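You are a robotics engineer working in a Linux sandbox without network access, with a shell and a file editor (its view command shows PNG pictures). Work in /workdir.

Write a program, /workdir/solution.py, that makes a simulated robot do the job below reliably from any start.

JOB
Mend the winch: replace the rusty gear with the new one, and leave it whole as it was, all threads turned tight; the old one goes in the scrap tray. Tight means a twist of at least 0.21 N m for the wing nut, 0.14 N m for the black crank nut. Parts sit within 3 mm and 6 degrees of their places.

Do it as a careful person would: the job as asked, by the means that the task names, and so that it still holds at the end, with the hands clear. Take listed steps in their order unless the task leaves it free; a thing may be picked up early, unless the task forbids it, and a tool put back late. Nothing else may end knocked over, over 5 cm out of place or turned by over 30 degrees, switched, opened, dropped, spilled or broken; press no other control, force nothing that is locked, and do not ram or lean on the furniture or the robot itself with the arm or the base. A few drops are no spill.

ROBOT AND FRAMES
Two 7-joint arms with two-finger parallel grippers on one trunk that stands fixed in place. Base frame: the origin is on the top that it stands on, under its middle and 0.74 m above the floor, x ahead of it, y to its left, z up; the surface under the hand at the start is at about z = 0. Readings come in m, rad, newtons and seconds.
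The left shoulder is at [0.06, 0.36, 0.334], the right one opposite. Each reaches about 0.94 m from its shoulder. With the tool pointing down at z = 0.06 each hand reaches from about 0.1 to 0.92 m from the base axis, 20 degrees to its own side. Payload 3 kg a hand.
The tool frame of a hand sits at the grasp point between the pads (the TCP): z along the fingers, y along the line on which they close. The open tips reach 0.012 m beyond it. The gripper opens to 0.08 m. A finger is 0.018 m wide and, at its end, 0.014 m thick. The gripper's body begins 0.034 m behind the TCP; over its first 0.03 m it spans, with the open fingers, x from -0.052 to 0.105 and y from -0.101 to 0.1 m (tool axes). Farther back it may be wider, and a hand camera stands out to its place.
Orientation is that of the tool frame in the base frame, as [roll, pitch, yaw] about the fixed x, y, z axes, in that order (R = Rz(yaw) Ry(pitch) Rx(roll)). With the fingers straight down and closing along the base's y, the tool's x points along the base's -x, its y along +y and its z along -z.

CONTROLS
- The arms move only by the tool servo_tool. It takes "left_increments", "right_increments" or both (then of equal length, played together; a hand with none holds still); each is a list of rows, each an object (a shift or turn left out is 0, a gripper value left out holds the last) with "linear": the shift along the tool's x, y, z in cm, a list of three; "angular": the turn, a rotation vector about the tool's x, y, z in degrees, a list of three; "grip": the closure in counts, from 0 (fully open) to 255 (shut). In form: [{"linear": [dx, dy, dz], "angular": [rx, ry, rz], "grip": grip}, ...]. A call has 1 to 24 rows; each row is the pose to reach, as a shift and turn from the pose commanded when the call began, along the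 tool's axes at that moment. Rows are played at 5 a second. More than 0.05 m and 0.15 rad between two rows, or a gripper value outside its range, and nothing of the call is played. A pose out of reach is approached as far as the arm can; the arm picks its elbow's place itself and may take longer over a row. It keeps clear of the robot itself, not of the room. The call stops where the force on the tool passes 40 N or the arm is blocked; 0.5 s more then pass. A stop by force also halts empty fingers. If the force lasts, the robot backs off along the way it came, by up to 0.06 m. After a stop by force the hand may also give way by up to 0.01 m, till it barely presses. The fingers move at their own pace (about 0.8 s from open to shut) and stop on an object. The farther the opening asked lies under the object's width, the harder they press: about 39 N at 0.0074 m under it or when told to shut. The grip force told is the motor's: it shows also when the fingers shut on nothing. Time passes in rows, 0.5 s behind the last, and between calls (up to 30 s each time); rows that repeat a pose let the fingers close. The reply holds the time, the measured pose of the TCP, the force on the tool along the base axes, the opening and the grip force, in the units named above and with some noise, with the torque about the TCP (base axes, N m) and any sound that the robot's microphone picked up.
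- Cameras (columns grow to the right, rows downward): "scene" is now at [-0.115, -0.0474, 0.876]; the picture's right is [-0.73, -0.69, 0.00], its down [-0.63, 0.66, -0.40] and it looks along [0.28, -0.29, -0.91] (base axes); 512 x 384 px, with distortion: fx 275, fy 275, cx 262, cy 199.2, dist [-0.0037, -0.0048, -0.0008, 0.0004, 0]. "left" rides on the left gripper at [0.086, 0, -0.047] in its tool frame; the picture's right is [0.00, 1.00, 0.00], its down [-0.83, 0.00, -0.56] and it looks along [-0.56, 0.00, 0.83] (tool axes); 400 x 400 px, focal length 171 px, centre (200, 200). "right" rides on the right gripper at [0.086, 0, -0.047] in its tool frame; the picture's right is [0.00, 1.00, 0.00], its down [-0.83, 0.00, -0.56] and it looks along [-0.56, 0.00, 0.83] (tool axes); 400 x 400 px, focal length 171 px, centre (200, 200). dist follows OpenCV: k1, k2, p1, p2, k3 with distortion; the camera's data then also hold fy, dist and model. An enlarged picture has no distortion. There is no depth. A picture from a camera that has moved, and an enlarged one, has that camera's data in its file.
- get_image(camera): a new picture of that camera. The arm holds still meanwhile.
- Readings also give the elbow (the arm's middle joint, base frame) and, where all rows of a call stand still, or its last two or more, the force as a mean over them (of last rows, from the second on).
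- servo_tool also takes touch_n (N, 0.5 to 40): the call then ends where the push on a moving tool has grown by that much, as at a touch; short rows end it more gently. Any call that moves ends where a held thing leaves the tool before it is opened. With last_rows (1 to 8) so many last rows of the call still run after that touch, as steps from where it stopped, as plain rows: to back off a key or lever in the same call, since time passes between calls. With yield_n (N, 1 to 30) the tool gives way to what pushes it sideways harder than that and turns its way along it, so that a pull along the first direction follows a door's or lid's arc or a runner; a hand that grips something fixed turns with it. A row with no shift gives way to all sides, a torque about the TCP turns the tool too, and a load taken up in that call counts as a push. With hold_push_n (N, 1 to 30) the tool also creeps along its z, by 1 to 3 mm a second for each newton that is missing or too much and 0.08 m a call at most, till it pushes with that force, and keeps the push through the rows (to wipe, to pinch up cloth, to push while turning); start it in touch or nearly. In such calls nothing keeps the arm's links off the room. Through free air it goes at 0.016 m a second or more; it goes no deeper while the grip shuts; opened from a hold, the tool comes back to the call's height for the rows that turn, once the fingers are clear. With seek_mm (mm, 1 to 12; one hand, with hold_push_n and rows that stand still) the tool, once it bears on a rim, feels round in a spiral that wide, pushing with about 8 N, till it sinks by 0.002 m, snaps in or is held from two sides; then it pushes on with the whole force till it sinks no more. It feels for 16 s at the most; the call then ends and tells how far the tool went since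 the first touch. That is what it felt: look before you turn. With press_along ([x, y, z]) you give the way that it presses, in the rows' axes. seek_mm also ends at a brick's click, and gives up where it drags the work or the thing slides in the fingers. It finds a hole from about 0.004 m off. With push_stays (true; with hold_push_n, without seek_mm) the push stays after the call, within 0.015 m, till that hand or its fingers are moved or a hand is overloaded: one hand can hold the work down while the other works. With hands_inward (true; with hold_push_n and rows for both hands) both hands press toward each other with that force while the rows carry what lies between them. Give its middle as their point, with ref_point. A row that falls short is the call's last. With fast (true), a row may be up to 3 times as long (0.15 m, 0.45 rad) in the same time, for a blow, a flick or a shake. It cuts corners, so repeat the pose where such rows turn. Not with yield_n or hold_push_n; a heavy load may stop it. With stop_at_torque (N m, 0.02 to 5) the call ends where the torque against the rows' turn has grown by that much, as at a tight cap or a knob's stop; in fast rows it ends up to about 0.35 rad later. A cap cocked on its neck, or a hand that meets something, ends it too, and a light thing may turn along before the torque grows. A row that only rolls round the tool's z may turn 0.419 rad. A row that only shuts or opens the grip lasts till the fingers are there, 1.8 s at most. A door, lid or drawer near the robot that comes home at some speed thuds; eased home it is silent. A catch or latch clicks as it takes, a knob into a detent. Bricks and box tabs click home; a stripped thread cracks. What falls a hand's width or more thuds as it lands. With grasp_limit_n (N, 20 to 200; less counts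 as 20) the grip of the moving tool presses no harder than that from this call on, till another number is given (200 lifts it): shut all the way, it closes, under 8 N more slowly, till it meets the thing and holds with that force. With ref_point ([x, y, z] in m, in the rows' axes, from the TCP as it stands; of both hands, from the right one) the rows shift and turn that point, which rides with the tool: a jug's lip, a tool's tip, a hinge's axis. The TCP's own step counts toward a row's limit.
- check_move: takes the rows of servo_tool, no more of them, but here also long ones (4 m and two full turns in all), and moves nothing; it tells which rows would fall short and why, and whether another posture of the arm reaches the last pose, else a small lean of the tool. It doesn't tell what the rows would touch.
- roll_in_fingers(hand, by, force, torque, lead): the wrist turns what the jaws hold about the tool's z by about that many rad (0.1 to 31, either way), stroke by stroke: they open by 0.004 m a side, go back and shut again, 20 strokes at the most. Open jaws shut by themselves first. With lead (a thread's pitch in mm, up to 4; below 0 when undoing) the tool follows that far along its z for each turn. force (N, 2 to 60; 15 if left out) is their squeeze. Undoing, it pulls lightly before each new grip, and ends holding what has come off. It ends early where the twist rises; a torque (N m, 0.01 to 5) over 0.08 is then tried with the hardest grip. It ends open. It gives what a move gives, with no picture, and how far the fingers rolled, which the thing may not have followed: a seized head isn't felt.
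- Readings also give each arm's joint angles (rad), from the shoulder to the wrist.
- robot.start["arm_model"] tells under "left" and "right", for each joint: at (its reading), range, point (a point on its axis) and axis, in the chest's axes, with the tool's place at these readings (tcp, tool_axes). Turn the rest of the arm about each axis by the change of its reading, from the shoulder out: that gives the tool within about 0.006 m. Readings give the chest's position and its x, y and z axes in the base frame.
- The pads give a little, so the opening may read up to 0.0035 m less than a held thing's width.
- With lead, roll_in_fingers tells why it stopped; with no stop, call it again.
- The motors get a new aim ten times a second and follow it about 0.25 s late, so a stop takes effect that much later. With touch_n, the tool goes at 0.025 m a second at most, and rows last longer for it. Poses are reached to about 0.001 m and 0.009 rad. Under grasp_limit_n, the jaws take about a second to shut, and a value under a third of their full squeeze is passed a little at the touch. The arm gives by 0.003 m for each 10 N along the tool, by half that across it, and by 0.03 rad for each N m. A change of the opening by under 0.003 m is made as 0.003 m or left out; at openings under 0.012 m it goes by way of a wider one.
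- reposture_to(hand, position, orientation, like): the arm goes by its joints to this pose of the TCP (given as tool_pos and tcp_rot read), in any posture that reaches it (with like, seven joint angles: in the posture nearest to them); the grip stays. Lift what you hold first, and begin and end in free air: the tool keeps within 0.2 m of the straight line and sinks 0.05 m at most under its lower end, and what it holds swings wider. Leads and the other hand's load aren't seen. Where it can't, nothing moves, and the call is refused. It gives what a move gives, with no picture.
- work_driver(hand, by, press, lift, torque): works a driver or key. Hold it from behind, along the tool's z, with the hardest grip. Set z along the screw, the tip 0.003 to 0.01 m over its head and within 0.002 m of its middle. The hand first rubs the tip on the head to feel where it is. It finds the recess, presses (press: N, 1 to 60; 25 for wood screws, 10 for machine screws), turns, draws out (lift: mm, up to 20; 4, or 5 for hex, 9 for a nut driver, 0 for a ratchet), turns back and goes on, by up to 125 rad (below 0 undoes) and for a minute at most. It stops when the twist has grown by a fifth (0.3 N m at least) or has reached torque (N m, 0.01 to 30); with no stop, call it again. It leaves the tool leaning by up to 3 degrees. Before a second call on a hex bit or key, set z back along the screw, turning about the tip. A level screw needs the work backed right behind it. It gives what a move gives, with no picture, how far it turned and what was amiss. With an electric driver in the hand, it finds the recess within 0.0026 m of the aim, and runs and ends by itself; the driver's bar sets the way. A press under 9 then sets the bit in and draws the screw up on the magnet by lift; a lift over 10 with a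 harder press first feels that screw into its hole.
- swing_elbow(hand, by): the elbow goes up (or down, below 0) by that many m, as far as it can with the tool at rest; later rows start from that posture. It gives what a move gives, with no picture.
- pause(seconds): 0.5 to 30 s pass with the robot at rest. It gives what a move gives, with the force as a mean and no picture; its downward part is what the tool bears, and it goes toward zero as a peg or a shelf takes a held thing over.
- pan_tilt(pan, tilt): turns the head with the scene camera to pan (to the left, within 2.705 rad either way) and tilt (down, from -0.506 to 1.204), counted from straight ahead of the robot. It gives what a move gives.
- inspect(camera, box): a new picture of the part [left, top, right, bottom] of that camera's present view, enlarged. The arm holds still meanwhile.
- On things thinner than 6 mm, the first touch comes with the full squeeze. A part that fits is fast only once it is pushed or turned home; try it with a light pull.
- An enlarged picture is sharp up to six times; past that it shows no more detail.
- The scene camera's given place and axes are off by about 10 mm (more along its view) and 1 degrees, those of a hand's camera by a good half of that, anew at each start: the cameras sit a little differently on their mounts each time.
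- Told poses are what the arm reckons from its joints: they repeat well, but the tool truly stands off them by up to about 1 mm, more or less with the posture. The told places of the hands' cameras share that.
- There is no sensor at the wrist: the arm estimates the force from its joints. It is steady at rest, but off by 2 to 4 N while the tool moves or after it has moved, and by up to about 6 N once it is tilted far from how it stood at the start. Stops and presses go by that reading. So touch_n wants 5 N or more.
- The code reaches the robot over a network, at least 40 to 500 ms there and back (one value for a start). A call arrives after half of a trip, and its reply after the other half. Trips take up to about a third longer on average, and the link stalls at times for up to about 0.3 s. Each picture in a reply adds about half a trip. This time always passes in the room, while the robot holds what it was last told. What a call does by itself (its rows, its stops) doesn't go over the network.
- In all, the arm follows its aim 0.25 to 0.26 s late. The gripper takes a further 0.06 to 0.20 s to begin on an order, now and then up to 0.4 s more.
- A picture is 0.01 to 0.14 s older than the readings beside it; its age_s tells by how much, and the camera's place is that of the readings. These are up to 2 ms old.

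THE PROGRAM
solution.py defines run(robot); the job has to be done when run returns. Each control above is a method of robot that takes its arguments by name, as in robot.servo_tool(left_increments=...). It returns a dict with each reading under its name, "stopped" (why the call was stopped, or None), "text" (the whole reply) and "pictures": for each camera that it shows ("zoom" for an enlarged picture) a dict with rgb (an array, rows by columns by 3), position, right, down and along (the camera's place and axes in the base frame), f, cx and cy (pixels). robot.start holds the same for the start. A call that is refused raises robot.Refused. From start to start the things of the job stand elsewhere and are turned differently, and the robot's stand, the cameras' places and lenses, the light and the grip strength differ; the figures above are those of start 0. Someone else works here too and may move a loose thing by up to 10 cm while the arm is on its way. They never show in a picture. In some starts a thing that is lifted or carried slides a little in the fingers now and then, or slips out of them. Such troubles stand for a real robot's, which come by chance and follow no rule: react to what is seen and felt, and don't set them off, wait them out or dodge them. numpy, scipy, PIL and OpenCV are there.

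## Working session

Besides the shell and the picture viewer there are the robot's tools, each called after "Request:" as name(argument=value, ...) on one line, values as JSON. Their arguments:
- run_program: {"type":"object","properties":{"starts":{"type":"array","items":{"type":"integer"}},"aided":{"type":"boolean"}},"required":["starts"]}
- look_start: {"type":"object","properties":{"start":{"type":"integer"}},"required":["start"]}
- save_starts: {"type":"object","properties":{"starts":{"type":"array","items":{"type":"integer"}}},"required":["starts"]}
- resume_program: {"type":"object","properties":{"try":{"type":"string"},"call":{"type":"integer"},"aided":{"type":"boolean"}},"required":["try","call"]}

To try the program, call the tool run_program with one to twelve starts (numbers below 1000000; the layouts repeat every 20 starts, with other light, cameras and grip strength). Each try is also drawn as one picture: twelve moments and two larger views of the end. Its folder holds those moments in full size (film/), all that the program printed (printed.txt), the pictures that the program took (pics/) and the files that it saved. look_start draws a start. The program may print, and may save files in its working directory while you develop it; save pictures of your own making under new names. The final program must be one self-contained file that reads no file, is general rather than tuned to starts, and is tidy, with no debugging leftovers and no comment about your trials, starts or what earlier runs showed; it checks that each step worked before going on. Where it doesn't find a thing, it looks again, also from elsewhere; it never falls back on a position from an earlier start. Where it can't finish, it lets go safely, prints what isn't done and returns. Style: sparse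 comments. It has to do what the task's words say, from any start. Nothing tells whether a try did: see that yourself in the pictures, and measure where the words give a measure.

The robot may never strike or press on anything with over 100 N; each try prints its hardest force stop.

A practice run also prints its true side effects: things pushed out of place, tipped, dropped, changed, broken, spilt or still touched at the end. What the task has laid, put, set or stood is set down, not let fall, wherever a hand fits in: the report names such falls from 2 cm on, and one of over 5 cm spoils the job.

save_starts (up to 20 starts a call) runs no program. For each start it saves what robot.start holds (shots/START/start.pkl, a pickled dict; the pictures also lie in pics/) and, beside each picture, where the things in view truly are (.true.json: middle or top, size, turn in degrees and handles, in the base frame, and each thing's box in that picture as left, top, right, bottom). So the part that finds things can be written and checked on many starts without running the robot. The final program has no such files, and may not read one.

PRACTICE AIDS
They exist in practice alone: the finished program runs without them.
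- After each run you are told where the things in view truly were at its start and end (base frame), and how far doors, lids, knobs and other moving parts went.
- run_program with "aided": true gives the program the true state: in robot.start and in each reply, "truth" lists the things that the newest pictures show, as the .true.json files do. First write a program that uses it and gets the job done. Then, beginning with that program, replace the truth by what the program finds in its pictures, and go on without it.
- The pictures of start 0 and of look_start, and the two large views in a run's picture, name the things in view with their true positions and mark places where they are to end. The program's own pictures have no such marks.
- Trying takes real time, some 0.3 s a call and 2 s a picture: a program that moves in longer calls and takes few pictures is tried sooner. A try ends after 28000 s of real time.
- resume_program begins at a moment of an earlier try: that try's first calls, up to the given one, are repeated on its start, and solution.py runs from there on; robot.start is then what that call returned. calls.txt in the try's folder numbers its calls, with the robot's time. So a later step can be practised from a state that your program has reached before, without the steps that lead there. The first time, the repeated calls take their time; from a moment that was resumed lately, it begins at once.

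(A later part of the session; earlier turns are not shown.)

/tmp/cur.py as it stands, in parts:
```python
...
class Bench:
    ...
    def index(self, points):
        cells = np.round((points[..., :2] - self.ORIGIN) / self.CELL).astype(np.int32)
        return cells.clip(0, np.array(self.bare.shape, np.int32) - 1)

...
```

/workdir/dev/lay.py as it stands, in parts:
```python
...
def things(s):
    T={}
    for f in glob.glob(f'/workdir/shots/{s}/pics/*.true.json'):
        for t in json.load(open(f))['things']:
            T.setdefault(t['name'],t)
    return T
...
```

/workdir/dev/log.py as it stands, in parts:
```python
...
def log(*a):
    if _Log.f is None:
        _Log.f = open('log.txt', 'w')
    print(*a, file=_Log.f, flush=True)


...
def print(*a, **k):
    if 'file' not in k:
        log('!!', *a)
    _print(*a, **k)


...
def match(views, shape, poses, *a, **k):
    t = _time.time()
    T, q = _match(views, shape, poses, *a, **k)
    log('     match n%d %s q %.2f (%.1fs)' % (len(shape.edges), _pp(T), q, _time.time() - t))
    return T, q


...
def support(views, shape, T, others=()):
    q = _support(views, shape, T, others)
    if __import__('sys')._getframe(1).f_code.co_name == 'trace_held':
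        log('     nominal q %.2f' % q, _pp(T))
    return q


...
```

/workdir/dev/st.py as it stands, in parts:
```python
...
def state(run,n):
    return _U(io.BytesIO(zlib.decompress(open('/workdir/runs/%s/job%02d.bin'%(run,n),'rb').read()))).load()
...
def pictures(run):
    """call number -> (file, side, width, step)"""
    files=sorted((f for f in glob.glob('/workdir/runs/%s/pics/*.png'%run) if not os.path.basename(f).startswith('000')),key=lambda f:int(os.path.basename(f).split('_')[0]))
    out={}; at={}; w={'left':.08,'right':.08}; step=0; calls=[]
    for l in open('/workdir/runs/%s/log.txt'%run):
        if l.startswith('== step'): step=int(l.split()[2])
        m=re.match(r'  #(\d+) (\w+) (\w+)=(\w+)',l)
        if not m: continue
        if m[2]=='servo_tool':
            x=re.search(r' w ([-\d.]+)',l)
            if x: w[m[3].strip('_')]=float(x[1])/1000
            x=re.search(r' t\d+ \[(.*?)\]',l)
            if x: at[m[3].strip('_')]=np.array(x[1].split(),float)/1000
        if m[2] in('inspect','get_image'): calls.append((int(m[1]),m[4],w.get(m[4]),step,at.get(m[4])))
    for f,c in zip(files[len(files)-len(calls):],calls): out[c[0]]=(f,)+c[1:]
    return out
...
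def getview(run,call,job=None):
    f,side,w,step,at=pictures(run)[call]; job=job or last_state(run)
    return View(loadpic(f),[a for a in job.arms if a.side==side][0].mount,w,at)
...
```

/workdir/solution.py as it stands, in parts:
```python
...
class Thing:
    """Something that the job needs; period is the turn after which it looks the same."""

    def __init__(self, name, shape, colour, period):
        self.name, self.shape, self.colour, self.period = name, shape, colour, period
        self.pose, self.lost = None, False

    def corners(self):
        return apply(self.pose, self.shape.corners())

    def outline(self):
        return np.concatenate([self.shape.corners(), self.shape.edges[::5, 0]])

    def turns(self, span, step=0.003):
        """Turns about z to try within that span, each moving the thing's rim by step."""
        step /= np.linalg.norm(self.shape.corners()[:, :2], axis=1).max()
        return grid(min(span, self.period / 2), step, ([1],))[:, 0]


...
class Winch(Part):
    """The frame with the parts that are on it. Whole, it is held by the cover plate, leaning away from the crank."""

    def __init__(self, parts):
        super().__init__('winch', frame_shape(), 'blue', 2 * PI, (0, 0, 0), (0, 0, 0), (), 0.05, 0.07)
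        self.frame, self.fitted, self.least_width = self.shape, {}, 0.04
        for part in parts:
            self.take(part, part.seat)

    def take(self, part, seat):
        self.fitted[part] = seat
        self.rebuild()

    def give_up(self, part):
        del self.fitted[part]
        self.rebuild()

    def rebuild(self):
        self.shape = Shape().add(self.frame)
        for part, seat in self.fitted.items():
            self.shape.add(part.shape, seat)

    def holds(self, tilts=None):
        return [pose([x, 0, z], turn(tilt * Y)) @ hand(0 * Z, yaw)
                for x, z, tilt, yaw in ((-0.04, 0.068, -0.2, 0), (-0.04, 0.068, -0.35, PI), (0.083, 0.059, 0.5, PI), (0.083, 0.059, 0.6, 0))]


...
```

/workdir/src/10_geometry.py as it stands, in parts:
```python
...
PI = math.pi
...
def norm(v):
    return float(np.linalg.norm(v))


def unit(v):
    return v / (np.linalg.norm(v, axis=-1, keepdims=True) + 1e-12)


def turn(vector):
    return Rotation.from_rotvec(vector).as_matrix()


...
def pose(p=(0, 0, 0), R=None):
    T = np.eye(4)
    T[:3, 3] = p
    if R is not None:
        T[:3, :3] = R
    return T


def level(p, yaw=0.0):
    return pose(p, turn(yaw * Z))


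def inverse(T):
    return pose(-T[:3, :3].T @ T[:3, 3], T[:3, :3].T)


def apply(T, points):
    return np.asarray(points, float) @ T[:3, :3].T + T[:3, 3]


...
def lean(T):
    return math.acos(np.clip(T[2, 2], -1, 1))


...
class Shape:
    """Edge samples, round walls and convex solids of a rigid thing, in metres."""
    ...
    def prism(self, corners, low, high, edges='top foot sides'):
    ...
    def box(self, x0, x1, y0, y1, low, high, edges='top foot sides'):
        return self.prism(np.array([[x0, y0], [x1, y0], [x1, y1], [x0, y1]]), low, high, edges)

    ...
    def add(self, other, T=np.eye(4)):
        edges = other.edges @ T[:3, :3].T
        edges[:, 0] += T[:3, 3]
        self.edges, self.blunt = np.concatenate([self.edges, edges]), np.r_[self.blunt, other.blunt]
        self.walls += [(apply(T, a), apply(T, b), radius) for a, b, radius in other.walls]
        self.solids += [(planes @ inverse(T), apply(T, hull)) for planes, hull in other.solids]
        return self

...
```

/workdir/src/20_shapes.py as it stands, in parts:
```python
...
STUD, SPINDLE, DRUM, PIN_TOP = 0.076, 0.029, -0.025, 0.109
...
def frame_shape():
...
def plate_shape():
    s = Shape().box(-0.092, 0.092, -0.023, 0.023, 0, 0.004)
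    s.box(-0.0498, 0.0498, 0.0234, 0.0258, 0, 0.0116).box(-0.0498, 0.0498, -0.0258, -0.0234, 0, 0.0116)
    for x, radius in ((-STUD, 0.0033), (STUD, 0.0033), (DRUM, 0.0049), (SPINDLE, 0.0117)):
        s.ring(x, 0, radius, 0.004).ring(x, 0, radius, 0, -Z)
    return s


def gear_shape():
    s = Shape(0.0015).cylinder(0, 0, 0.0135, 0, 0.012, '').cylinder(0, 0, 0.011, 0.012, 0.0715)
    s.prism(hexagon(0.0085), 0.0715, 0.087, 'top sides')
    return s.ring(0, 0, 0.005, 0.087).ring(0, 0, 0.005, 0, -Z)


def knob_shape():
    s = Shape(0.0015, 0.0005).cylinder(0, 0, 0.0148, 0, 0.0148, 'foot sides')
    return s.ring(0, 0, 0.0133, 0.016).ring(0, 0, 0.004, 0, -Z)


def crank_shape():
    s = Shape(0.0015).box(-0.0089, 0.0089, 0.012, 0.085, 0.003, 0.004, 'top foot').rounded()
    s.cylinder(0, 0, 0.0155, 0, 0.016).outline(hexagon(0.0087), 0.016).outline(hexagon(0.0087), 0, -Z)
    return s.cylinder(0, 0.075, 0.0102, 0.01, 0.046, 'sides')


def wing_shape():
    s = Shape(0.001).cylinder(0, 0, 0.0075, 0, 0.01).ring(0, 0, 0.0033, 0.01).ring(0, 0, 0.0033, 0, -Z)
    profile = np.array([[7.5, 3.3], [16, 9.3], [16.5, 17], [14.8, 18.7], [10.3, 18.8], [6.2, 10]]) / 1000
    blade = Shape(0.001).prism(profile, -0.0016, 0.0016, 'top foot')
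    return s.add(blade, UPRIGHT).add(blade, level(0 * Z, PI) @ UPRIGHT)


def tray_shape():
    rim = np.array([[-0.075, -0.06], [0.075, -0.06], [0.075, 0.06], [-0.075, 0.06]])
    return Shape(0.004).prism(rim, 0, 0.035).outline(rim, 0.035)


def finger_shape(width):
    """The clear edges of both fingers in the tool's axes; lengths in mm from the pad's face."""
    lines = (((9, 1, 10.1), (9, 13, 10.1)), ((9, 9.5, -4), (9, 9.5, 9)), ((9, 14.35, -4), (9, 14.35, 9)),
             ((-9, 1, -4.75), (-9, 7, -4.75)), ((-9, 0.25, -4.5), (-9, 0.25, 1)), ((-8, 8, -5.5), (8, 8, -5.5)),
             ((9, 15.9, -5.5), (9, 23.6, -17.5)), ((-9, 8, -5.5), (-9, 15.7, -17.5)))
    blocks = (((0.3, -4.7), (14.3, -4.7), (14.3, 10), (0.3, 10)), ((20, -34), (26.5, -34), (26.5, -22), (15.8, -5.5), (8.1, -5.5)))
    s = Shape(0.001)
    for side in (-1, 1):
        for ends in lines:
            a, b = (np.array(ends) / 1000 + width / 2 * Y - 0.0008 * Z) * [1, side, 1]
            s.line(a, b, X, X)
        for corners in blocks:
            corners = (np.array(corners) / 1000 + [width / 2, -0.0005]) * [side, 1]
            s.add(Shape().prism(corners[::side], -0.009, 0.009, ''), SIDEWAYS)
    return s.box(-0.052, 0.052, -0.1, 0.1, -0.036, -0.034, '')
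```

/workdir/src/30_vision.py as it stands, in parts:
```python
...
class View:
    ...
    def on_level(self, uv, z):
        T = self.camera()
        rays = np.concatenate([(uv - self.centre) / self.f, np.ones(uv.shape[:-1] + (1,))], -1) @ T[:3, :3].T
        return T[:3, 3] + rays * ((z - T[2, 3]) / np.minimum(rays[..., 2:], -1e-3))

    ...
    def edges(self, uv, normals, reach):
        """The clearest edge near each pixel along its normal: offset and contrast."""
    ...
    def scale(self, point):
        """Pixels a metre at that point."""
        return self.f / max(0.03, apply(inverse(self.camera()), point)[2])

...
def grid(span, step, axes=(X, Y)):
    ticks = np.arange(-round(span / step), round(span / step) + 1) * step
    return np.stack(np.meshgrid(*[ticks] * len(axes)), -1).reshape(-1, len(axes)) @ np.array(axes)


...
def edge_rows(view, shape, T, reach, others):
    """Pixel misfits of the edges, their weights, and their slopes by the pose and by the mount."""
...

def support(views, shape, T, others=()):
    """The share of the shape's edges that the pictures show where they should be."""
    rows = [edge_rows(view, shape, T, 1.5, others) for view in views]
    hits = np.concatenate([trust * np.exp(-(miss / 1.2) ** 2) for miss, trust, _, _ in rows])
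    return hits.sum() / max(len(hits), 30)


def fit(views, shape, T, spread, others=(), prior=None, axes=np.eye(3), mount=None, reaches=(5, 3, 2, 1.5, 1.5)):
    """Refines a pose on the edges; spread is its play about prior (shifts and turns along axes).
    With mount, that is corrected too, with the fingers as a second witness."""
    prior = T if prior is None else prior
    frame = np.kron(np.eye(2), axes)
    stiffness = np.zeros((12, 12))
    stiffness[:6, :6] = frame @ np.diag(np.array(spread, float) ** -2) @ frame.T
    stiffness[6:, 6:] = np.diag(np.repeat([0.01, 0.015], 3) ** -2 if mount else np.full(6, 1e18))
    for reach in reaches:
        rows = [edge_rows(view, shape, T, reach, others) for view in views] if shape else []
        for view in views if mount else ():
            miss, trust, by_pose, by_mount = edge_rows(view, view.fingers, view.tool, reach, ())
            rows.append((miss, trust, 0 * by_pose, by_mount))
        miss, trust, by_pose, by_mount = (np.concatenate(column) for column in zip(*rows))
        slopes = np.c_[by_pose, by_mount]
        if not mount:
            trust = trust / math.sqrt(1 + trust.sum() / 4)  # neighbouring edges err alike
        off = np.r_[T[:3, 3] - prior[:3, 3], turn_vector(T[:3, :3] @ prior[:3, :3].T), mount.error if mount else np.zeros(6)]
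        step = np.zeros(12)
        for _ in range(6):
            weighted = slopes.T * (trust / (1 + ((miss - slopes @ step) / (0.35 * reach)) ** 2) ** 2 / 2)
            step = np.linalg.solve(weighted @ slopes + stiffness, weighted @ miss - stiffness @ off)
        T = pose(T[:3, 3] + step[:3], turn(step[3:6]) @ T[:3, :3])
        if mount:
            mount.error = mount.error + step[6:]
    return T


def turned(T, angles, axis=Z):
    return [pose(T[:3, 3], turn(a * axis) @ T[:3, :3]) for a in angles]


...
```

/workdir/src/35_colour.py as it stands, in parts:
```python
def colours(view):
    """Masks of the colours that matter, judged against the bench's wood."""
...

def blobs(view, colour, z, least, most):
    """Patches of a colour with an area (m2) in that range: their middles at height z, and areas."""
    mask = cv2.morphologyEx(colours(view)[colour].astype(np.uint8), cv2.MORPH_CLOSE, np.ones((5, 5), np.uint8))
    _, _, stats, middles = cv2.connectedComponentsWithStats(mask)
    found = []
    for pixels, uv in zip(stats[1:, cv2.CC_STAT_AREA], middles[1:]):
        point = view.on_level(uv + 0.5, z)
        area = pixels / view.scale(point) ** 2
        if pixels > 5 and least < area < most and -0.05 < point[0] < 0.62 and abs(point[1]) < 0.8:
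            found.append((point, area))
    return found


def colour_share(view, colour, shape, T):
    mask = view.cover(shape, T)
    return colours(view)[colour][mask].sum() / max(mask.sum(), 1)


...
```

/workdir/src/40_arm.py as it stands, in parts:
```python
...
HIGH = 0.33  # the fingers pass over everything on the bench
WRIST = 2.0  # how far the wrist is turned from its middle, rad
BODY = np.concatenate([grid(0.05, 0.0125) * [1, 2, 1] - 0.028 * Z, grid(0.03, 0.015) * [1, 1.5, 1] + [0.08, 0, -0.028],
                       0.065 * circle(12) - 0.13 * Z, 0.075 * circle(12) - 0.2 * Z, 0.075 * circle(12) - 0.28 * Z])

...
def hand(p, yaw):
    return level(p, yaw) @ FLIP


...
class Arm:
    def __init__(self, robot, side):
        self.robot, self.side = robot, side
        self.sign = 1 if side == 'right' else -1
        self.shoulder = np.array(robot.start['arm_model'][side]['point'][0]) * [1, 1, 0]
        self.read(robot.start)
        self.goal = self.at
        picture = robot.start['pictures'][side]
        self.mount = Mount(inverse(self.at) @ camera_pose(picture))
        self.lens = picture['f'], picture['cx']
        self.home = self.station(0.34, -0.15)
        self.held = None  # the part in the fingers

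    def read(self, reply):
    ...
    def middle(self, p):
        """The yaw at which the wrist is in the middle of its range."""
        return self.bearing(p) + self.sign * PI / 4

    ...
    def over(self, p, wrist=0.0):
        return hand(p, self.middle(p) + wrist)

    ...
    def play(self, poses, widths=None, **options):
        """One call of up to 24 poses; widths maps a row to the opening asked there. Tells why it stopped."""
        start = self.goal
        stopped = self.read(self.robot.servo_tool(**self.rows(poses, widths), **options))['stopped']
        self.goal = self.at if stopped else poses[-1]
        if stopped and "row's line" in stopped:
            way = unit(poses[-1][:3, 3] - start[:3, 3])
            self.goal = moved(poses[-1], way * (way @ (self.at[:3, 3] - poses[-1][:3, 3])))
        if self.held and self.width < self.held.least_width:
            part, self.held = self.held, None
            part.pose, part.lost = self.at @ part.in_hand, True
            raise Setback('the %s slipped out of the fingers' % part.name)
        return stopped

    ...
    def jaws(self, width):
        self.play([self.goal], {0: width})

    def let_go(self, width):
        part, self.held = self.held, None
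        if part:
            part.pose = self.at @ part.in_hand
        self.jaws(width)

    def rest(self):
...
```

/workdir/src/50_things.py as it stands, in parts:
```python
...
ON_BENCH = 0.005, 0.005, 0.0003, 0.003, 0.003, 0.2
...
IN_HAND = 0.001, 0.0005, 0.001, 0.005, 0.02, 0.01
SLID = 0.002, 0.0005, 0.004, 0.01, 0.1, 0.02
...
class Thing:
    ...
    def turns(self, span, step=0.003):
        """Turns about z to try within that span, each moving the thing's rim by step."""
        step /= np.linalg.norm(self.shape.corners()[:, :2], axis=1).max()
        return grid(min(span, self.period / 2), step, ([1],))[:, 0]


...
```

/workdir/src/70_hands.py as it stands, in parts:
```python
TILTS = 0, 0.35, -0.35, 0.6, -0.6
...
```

View /tmp/m.png

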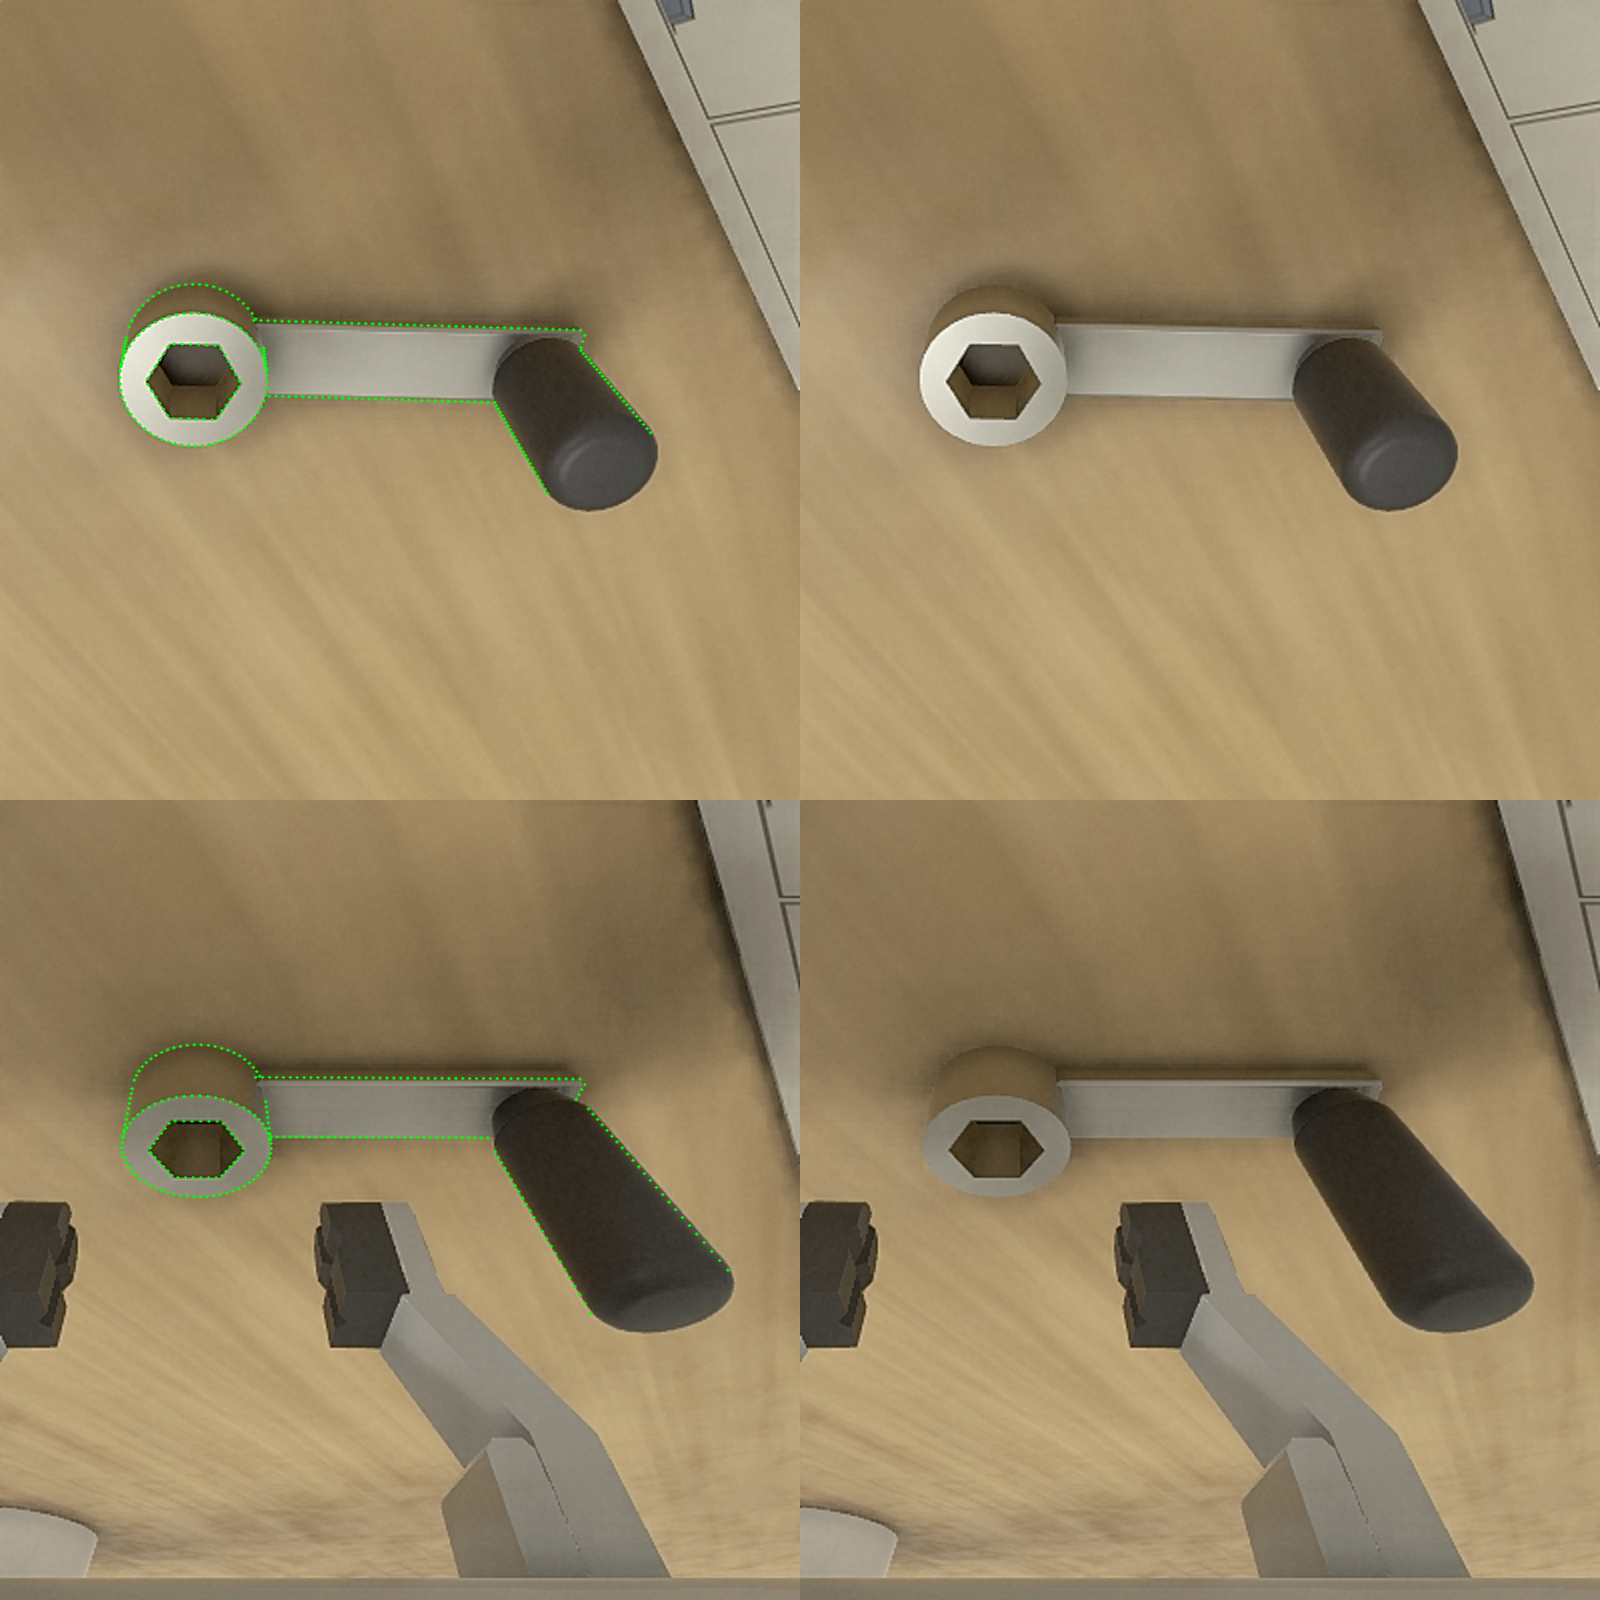

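```bash
cd /workdir; cat > /tmp/a.py <<'E'
exec(open('/workdir/dev/st.py').read())
import collections
def support2(views, shape, T, others=()):
    rows=[edge_rows(view, shape, T, 1.5, others) for view in views]
    miss,trust,slopes,_=(np.concatenate(c) for c in zip(*rows))
    hits=trust*np.exp(-(miss/1.2)**2)
    ways=unit(slopes[:,:2])
    w=1/(((ways@ways.T)**8).sum(1)+10)
    return (hits@w)/max(w.sum(),1)
res=collections.defaultdict(list)
rng=np.random.default_rng(0)
for run in ('025_start16','025_start12','025_start10','025_start21','025_start23','025_start5'):
    P=pictures(run); lines=open('/workdir/runs/%s/log.txt'%run).read().split('\n')
    call=None; step=0; job=None; ctx=''
    for l in lines:
        if l.startswith('== step'): step=int(l.split()[2]); job=state(run,step)
        if l.startswith('   >'): ctx=l.split()[1]
        m=re.match(r'  #(\d+) inspect',l)
        if m: call=int(m[1]); first=True
        m=re.match(r'     match n(\d+) \[(.*?)\] yaw (\S+) lean (\S+) q (\S+)',l)
        if m and step>3 and ctx in('grasp','align') and first:
            first=False
            n=int(m[1]); things=[t for t in [job.winch,job.new,job.plate,job.crank,job.knob,job.wings[0]] if len(t.shape.edges)==n]
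            if not things: continue
            t=things[0]; v=getview(run,call,job); T=level(np.array(m[2].split(),float)/1000,math.radians(float(m[3])))
            T=fit([v],t.shape,T,ON_BENCH)
            a,b=support([v],t.shape,T),support2([v],t.shape,T)
            fa=fb=0
            for d in ([.025,0,0],[-.025,0,0],[0,.025,0],[0,-.025,0],[.05,0,0]):
                F,q=match([v],t.shape,turned(T@pose(d),t.turns(.1)),grid(.008,.001),.001,ON_BENCH)
                fa=max(fa,q); fb=max(fb,support2([v],t.shape,F))
            res[t.name].append((a,b,fa,fb))
for k,r in res.items():
    r=np.array(r); print(k,len(r))
    for j,n in enumerate(('true','true2','false','false2')): print('  ',n,np.percentile(r[:,j],[0,10,50,90,100]).round(2))
E
time python3 /tmp/a.py
```

```text
winch 61
   true [0.6  0.67 0.75 0.81 0.85]
   true2 [0.57 0.64 0.75 0.81 0.83]
   false [0.2  0.27 0.41 0.56 0.64]
   false2 [0.2  0.25 0.31 0.37 0.45]
new gear 9
   true [0.63 0.65 0.71 0.76 0.76]
   true2 [0.54 0.58 0.69 0.71 0.72]
   false [0.2  0.21 0.22 0.31 0.37]
   false2 [0.13 0.16 0.2  0.25 0.32]
cover plate 13
   true [0.16 0.5  0.8  0.91 0.93]
   true2 [0.13 0.35 0.82 0.9  0.92]
   false [0.35 0.48 0.6  0.67 0.71]
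   false2 [0.19 0.29 0.35 0.4  0.71]
wing nut 21
   true [0.68 0.73 0.78 0.8  0.82]
   true2 [0.72 0.76 0.81 0.84 0.86]
   false [0.14 0.14 0.19 0.25 0.27]
   false2 [0.11 0.11 0.16 0.24 0.27]
crank 8
   true [0.65 0.66 0.72 0.76 0.76]
   true2 [0.68 0.71 0.75 0.79 0.8 ]
   false [0.21 0.22 0.27 0.31 0.31]
   false2 [0.18 0.19 0.23 0.27 0.28]
black nut 19
   true [0.72 0.75 0.9  0.94 0.94]
   true2 [0.71 0.74 0.9  0.94 0.95]
   false [0.18 0.19 0.26 0.37 0.45]
   false2 [0.18 0.19 0.3  0.42 0.56]
real	1m49.519s
user	2m30.973s
sys	0m0.595s
```

```bash
cd /workdir; python3 - <<'E'
import re
s=open('src/30_vision.py').read()
a=s.index('def support('); b=s.index('def fit(')
s=s[:a]+'''def support(views, shape, T, others=()):
    """The share of the shape's edges that the pictures show in place, each direction counting alike."""
    rows = [edge_rows(view, shape, T, 1.5, others) for view in views]
    miss, trust, slopes, _ = (np.concatenate(column) for column in zip(*rows))
    ways = unit(slopes[:, :2])
    weights = 1 / (((ways @ ways.T) ** 8).sum(1) + 10)
    return weights @ (trust * np.exp(-(miss / 1.2) ** 2)) / max(weights.sum(), 1.5)


'''+s[b:]
open('src/30_vision.py','w').write(s)
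E
cat > /tmp/a.py <<'E'
exec(open('/workdir/dev/st.py').read())
import collections
res=collections.defaultdict(list)
for run in ('025_start16','025_start12','025_start10','025_start21','025_start23','025_start5'):
    lines=open('/workdir/runs/%s/log.txt'%run).read().split('\n')
    call=None; step=0; job=None; ctx=''
    for l in lines:
        if l.startswith('== step'): step=int(l.split()[2]); job=state(run,step)
        if l.startswith('   >'): ctx=l.split()[1]; name=' '.join(l.split()[2:])
        if l.startswith('   > lift'): held=' '.join(l.split()[3:])
        m=re.match(r'  #(\d+) inspect',l)
        if m: call=int(m[1])
        m=re.match(r'     hold .* world \[(.*?)\] yaw (\S+) lean (\S+)',l)
        if m:
            t=[t for t in [job.old,job.new,job.plate,job.crank,job.knob,job.wings[0]] if t.name==held][0]
            v=getview(run,call,job); T=level(np.array(m[1].split(),float)/1000,math.radians(float(m[2]))); ax=v.tool[:3,:3]
            q=support([v],t.shape,fit([v],t.shape,T,IN_HAND,axes=ax,reaches=(3,2,1.5)))
            ih=inverse(v.tool)@T
            poses=[v.tool@pose(R=turn(a*Y))@ih for a in np.linspace(-.6,.6,25)]
            F,b=match([v],t.shape,poses,grid(.012,.001,ax.T[::2]*[[.5],[1]]),.001,SLID,axes=ax)
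            res[held].append((q,b,norm((F-T)[:3,3])*1000,np.degrees(lean(F))))
for k,r in res.items():
    print(k,' '.join('%.2f/%.2f(%.0f,%.0f)'%x for x in r))
E
time python3 /tmp/a.py
```

```text
black nut 0.80/0.82(1,0) 0.92/0.93(1,0) 0.88/0.89(1,0) 0.85/0.85(0,0) 0.91/0.92(0,0) 0.87/0.86(0,0) 0.88/0.88(1,0)
crank 0.42/0.52(2,1) 0.72/0.74(1,0) 0.47/0.54(1,0) 0.64/0.76(1,1) 0.30/0.54(1,0) 0.43/0.48(0,0) 0.38/0.73(1,1) 0.46/0.49(7,2) 0.66/0.76(0,1) 0.52/0.60(1,0)
wing nut 0.79/0.81(2,2) 0.71/0.71(1,0) 0.78/0.76(2,1) 0.79/0.81(1,1) 0.35/0.67(4,3) 0.54/0.54(14,36) 0.72/0.71(1,1) 0.74/0.74(0,1) 0.57/0.62(5,3) 0.73/0.74(0,1) 0.65/0.64(2,3) 0.72/0.72(1,1) 0.71/0.71(2,2) 0.73/0.77(0,1) 0.72/0.68(3,3) 0.69/0.72(1,0) 0.61/0.49(12,33) 0.70/0.71(3,4) 0.82/0.72(4,3) 0.71/0.54(9,25)
cover plate 0.91/0.91(0,0) 0.91/0.91(1,0) 0.81/0.88(1,0) 0.79/0.82(1,0) 0.82/0.82(1,0) 0.89/0.90(1,0) 0.86/0.86(0,0) 0.74/0.74(0,0) 0.82/0.83(1,0) 0.73/0.73(0,0) 0.49/0.71(0,2)
rusty gear 0.59/0.61(1,0) 0.65/0.68(0,0) 0.68/0.67(0,0) 0.66/0.66(1,1) 0.58/0.60(0,0) 0.57/0.66(1,1) 0.64/0.66(1,0) 0.62/0.69(1,1)
new gear 0.71/0.72(0,0) 0.72/0.72(0,0) 0.65/0.72(1,0) 0.59/0.71(1,0) 0.61/0.64(1,0) 0.70/0.68(1,0) 0.76/0.77(0,0)
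real	0m12.874s
user	0m13.997s
sys	0m0.203s
```

```bash
cd /workdir; cp -r src /tmp/src_025; cat > src/50_things.py <<'E'


# How freely a pose may be fitted: three shifts (m) and three turns (rad).
ON_BENCH = 0.005, 0.005, 0.0003, 0.003, 0.003, 0.2
FALLEN = 0.005, 0.005, 0.001, 0.15, 0.15, 0.2
ON_PIN = 0.0005, 0.0005, 0.002, 0.035, 0.035, 0.3
IN_HAND = 0.001, 0.0005, 0.001, 0.005, 0.02, 0.01
SLID = 0.002, 0.0005, 0.004, 0.01, 0.1, 0.02
THREAD = 12 * PI  # the length of the winch's threads
GAP = 0.014  # by how much the fingers open wider than what they take


class Thing:
    """Something that the job needs; period is the turn after which it looks the same."""

    def __init__(self, name, shape, colour, period):
        self.name, self.shape, self.colour, self.period = name, shape, colour, period
        self.pose, self.lost, self.falls = None, False, ()

    def corners(self):
        return apply(self.pose, self.shape.corners())

    def outline(self):
        return np.concatenate([self.shape.corners(), self.shape.edges[::5, 0]])

    def extent(self):
        return norm(np.ptp(self.shape.corners(), axis=0)) / 2

    def turns(self, span, step=0.003):
        """Turns about z to try within that span, each moving the thing's rim by step."""
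        step /= np.linalg.norm(self.shape.corners()[:, :2], axis=1).max()
        return grid(min(span, self.period / 2), step, ([1],))[:, 0]

    def resting(self, R):
        """The pose in which the thing lies on the origin with that orientation, and the height of its middle."""
        corners = self.shape.corners() @ R.T
        low, high = corners.min(0), corners.max(0)
        return pose(-np.r_[(low + high)[:2] / 2, low[2]], R), (high - low)[2] / 2


class Part(Thing):
    """A thing that the fingers take at grip, with the hand at one of the yaws; falls are the turns that lay it over."""

    def __init__(self, name, shape, colour, period, seat, grip, yaws, falls=(), waist=0.0, lever=0.01):
        super().__init__(name, shape, colour, period)
        self.seat, self.grip, self.yaws = pose(seat), np.array(grip), np.radians(yaws)
        self.falls, self.waist = falls, waist  # fallen over, it is held at its waist
        self.lever = lever  # how far from its axis it has to fit
        self.in_hand = None

    def fallen(self):
        return self.pose is not None and lean(self.pose) > 0.4

    def toppling(self):
        """The level axis about which the part has fallen over."""
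        across = self.pose[:3, 0 if abs(self.pose[2, 2]) > 0.9 or self.period != 2 * PI else 1] * [1, 1, 0]
        return unit(across * (1 if np.cross(Z, self.pose[:3, 2]) @ across >= 0 else -1))

    def holds(self, anyhow=False):
        """Poses of the tool on the part; anyhow adds those that only serve to move it on the bench."""
        if self.fallen():
            axis, p = self.toppling(), apply(self.pose, self.waist * Z)
            p[2] = max(p[2], self.corners()[:, 2].min() + 0.016)
            yaw = math.atan2(axis[1], axis[0]) - PI / 2
            return [inverse(self.pose) @ pose(p, turn(tilt * axis)) @ hand(0 * Z, yaw + flip) for tilt, flip in ((0.7, 0), (0.35, PI))]
        holds = [hand(self.grip + 0.0055 * abs(tilt) * Z, yaw) @ pose(R=turn(tilt * Y))
                 for tilt in (TILTS if anyhow else [0]) for yaw in self.yaws]
        across = [hand(self.grip, yaw + PI / 2) for yaw in self.yaws] if anyhow and len(self.yaws) == 2 else []
        return holds + [hold for hold in across if self.span(hold) < 0.04]

    def stances(self):
        """How it may be set down: upright, or, if it has fallen over, as nearly so as the hand gets it."""
        if not self.fallen():
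            return [np.eye(4)]
        angles = lean(self.pose) - np.array([0, 0.25, 0.5])
        return [self.resting(turn(-angle * self.toppling()) @ self.pose[:3, :3])[0] for angle in np.minimum(angles, [1.6, 1.35, 1.1])]

    def span(self, hold):
        """How wide the part is between the pads."""
        ticks = np.arange(-0.05, 0.05, 0.0004)
        points = apply(hold, grid(0.009, 0.003, (X, Z))[:, None] + 0.002 * Z + ticks[:, None] * Y)
        inside = sum((points @ planes[:, :3].T + planes[:, 3] < 0).all(2).any(0) for planes, _ in self.shape.solids)
        return np.ptp(ticks[inside > 0]) if inside.any() else 0.0


class Nut(Part):
    """A threaded part. Open fingers drive wings after some play, and rise by hop to turn back over them."""

    def __init__(self, *part, pitch, tight, play=0.0, hop=0.0):
        super().__init__(*part)
        self.pitch, self.tight, self.play, self.hop = pitch, tight, play, hop
        self.width = self.span(hand(self.grip, 0))
        self.opening = self.width + 0.011
        self.driving = self.opening if play else 0.0
        self.undone = 0.0  # rad from its tight place

    def height(self, turned=0.0):
        return np.clip(self.undone + turned, 0, THREAD) * self.pitch / (2 * PI)


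def gear(name, colour):
    return Part(name, gear_shape(), colour, PI / 3, (SPINDLE, 0, 0.012), (0, 0, 0.085), range(30, 360, 60), [1.6 * X], 0.062)


def wing_nut(x):
    return Nut('wing nut', wing_shape(), 'steel', PI, (x, 0, 0.058), (0, 0, 0.024), (0, 180), [1.57 * X, 2.1 * X], 0.012,
               pitch=0.001, tight=0.21, play=0.5, hop=0.01)


def black_nut():
    return Nut('black nut', knob_shape(), 'black', 0, (SPINDLE, 0, 0.1), (0, 0, 0.0155), range(0, 360, 30), [1.57 * X, PI * X], 0.01,
               pitch=0.00125, tight=0.14)


def crank():
    return Part('crank', crank_shape(), 'steel', 2 * PI, (SPINDLE, 0, 0.0835), (0, 0, 0.0185), (0, 180), [1.57 * Y, -1.57 * Y], 0.02)


def cover_plate():
    return Part('cover plate', plate_shape(), 'blue', 2 * PI, (0, 0, 0.054), (-0.03, 0, 0.0155), (0, 180), lever=STUD)


class Winch(Part):
    """The frame with the parts that are on it. Whole, it is held by the cover plate, leaning away from the crank."""

    def __init__(self, parts):
        super().__init__('winch', frame_shape(), 'blue', 2 * PI, (0, 0, 0), (0, 0, 0), ())
        self.frame, self.fitted = self.shape, {}
        for part in parts:
            self.take(part, part.seat)

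    def take(self, part, seat):
        self.fitted[part], part.pose, part.lost = seat, None, False
        self.rebuild()

    def give_up(self, part):
        part.pose = self.pose @ self.fitted.pop(part)
        self.rebuild()

    def rebuild(self):
        self.shape = Shape().add(self.frame)
        for part, seat in self.fitted.items():
            self.shape.add(part.shape, seat)

    def covers(self, point):
        return (abs(apply(inverse(self.pose), point)[:2]) < [0.095, 0.05]).all()

    def holds(self, anyhow=False):
        return [pose([x, 0, z], turn(tilt * Y)) @ hand(0 * Z, yaw)
                for x, z, tilt, yaw in ((-0.04, 0.068, -0.2, 0), (-0.04, 0.068, -0.35, PI), (0.083, 0.059, 0.5, PI), (0.083, 0.059, 0.6, 0))]
E
python3 - <<'E'
s=open('src/20_shapes.py').read() if 'tray_shape' in open('src/20_shapes.py').read() else None
a=s.index('def tray_shape'); b=s.index('def finger_shape')
s=s[:a]+'''def tray_shape():
    rim = np.array([[-0.075, -0.06], [0.075, -0.06], [0.075, 0.06], [-0.075, 0.06]])
    s = Shape(0.004).prism(rim, 0, 0.035).outline(rim, 0.035)
    s.solids.clear()
    for x, y in ((-0.075, -0.06), (0.072, 0.057)):
        s.box(x, x + 0.003, -0.06, 0.06, 0, 0.035, '').box(-0.075, 0.075, y, y + 0.003, 0, 0.035, '')
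    return s.prism(rim, 0, 0.003, '')


'''+s[b:]
open('src/20_shapes.py','w').write(s)

s=open('src/35_colour.py').read()
a=s.index('def blobs'); b=s.index('def colour_share')
s=s[:a]+'''def blobs(view, colour, z, least, most):
    """The pixels in the middle of the patches of a colour, largest first, whose area (m2) at height z is in that range."""
    mask = cv2.morphologyEx(colours(view)[colour].astype(np.uint8), cv2.MORPH_CLOSE, np.ones((5, 5), np.uint8))
    _, _, stats, middles = cv2.connectedComponentsWithStats(mask)
    found = []
    for pixels, uv in sorted(zip(stats[1:, cv2.CC_STAT_AREA], middles[1:] + 0.5), key=lambda patch: -patch[0]):
        point = view.on_level(uv, z)
        if pixels > 5 and least < pixels / view.scale(point) ** 2 < most and -0.05 < point[0] < 0.7 and abs(point[1]) < 0.8:
            found.append(uv)
    return found


'''+s[b:]
open('src/35_colour.py','w').write(s)

s=open('src/40_arm.py').read()
s=s.replace("WRIST = 2.0  # how far the wrist is turned from its middle, rad\n","WRIST = 2.0  # how far the wrist is turned from its middle, rad\nTILTS = 0, 0.35, -0.35, 0.6, -0.6\n")
s=s.replace("        self.held = None  # the part in the fingers\n","        self.held, self.held_width = None, 0.0  # the part in the fingers\n")
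s=s.replace("        if self.held and self.width < self.held.least_width:","        if self.held and self.width < 0.4 * self.held_width:")
s=s.replace('''    def let_go(self, width):
        part, self.held = self.held, None
        if part:
            part.pose = self.at @ part.in_hand
        self.jaws(width)
''','''    def grips(self, width):
        """Tells whether the shut fingers have something of that width between them."""
        self.held_width = self.width
        return max(0.001, width - 0.005) < self.width < width + 0.0035

    def let_go(self, gap):
        part, self.held = self.held, None
        if part:
            part.pose = self.at @ part.in_hand
        self.jaws(self.width + gap)
''')
open('src/40_arm.py','w').write(s)
E
cat > /tmp/a.py <<'E'
exec(open('/workdir/dev/st.py').read())
e=[gear('g','gold'),wing_nut(0),black_nut(),crank(),cover_plate()]
for p in e:
    print(p.name,'extent %.3f'%p.extent(),[round(p.span(h)*1000,1) for h in p.holds(True)][::max(1,len(p.yaws)//2)])
    for f in p.falls:
        p.pose=p.resting(turn(f))[0]
        print('   fall',f,'axis',p.toppling(),[(round(p.span(h)*1000,1),(p.pose@h)[:3,2].round(2),(p.pose@h)[:3,0].round(2)) for h in p.holds()],[round(math.degrees(lean(s))) for s in p.stances()])
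    p.pose=None
w=Winch(e[:1]+e[2:]+[wing_nut(-STUD),wing_nut(STUD)]); print([round(w.span(h)*1000,1) for h in w.holds()],w.extent())
E
python3 /tmp/a.py
```

```text
g extent 0.047 [np.float64(16.8), np.float64(16.8), np.float64(16.8), np.float64(16.8), np.float64(16.8), np.float64(16.8), np.float64(16.8), np.float64(16.8), np.float64(16.8), np.float64(16.8)]
   fall [1.6 0.  0. ] axis [1. 0. 0.] [(np.float64(20.8), array([ 0.  ,  0.64, -0.76]), array([-0.  ,  0.76,  0.64])), (np.float64(20.8), array([ 0.  ,  0.34, -0.94]), array([-0.  , -0.94, -0.34]))] [0, 14, 29]
wing nut extent 0.020 [np.float64(2.8), np.float64(2.8), np.float64(2.8), np.float64(2.8), np.float64(2.8), np.float64(2.8), 0.0, 0.0, 0.0, 0.0, np.float64(32.8), np.float64(32.8)]
   fall [1.57 0.   0.  ] axis [1. 0. 0.] [(np.float64(32.8), array([ 0.  ,  0.64, -0.76]), array([-0.  ,  0.76,  0.64])), (np.float64(32.0), array([ 0.  ,  0.34, -0.94]), array([-0.  , -0.94, -0.34]))] [0, 14, 29]
   fall [2.1 0.  0. ] axis [1. 0. 0.] [(np.float64(32.0), array([ 0.  ,  0.64, -0.76]), array([-0.  ,  0.76,  0.64])), (np.float64(32.0), array([ 0.  ,  0.34, -0.94]), array([-0.  , -0.94, -0.34]))] [29, 43, 57]
black nut extent 0.022 [np.float64(28.8), np.float64(28.8), np.float64(28.8), np.float64(28.8), np.float64(28.8), np.float64(28.8), np.float64(28.8), np.float64(28.8), np.float64(28.8), np.float64(28.8)]
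   fall [1.57 0.   0.  ] axis [1. 0. 0.] [(np.float64(28.8), array([ 0.  ,  0.64, -0.76]), array([-0.  ,  0.76,  0.64])), (np.float64(28.8), array([ 0.  ,  0.34, -0.94]), array([-0.  , -0.94, -0.34]))] [0, 14, 29]
   fall [3.1416 0.     0.    ] axis [1. 0. 0.] [(np.float64(28.8), array([ 0.  ,  0.64, -0.76]), array([-0.  ,  0.76,  0.64])), (np.float64(28.8), array([ 0.  ,  0.34, -0.94]), array([-0.  , -0.94, -0.34]))] [88, 103, 117]
crank extent 0.057 [np.float64(30.4), np.float64(30.4), np.float64(30.4), np.float64(30.4), np.float64(30.4), np.float64(30.4), np.float64(30.4), np.float64(30.4), np.float64(30.4), np.float64(30.4), np.float64(30.4), np.float64(30.4)]
   fall [0.   1.57 0.  ] axis [0. 1. 0.] [(np.float64(30.4), array([-0.64,  0.  , -0.76]), array([-0.76,  0.  ,  0.64])), (np.float64(30.4), array([-0.34,  0.  , -0.94]), array([ 0.94, -0.  , -0.34]))] [0, 14, 29]
   fall [-0.   -1.57 -0.  ] axis [-0. -1. -0.] [(np.float64(30.4), array([ 0.64,  0.  , -0.76]), array([0.76, 0.  , 0.64])), (np.float64(30.4), array([ 0.34,  0.  , -0.94]), array([-0.94,  0.  , -0.34]))] [0, 14, 29]
cover plate extent 0.096 [np.float64(51.2), np.float64(51.2), np.float64(51.2), np.float64(51.2), np.float64(51.2), np.float64(51.2), np.float64(51.2), np.float64(51.2), np.float64(51.2), np.float64(51.2), 0.0, 0.0]
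[np.float64(51.2), np.float64(51.2), np.float64(45.6), np.float64(45.6)] 0.1318716643941009
```

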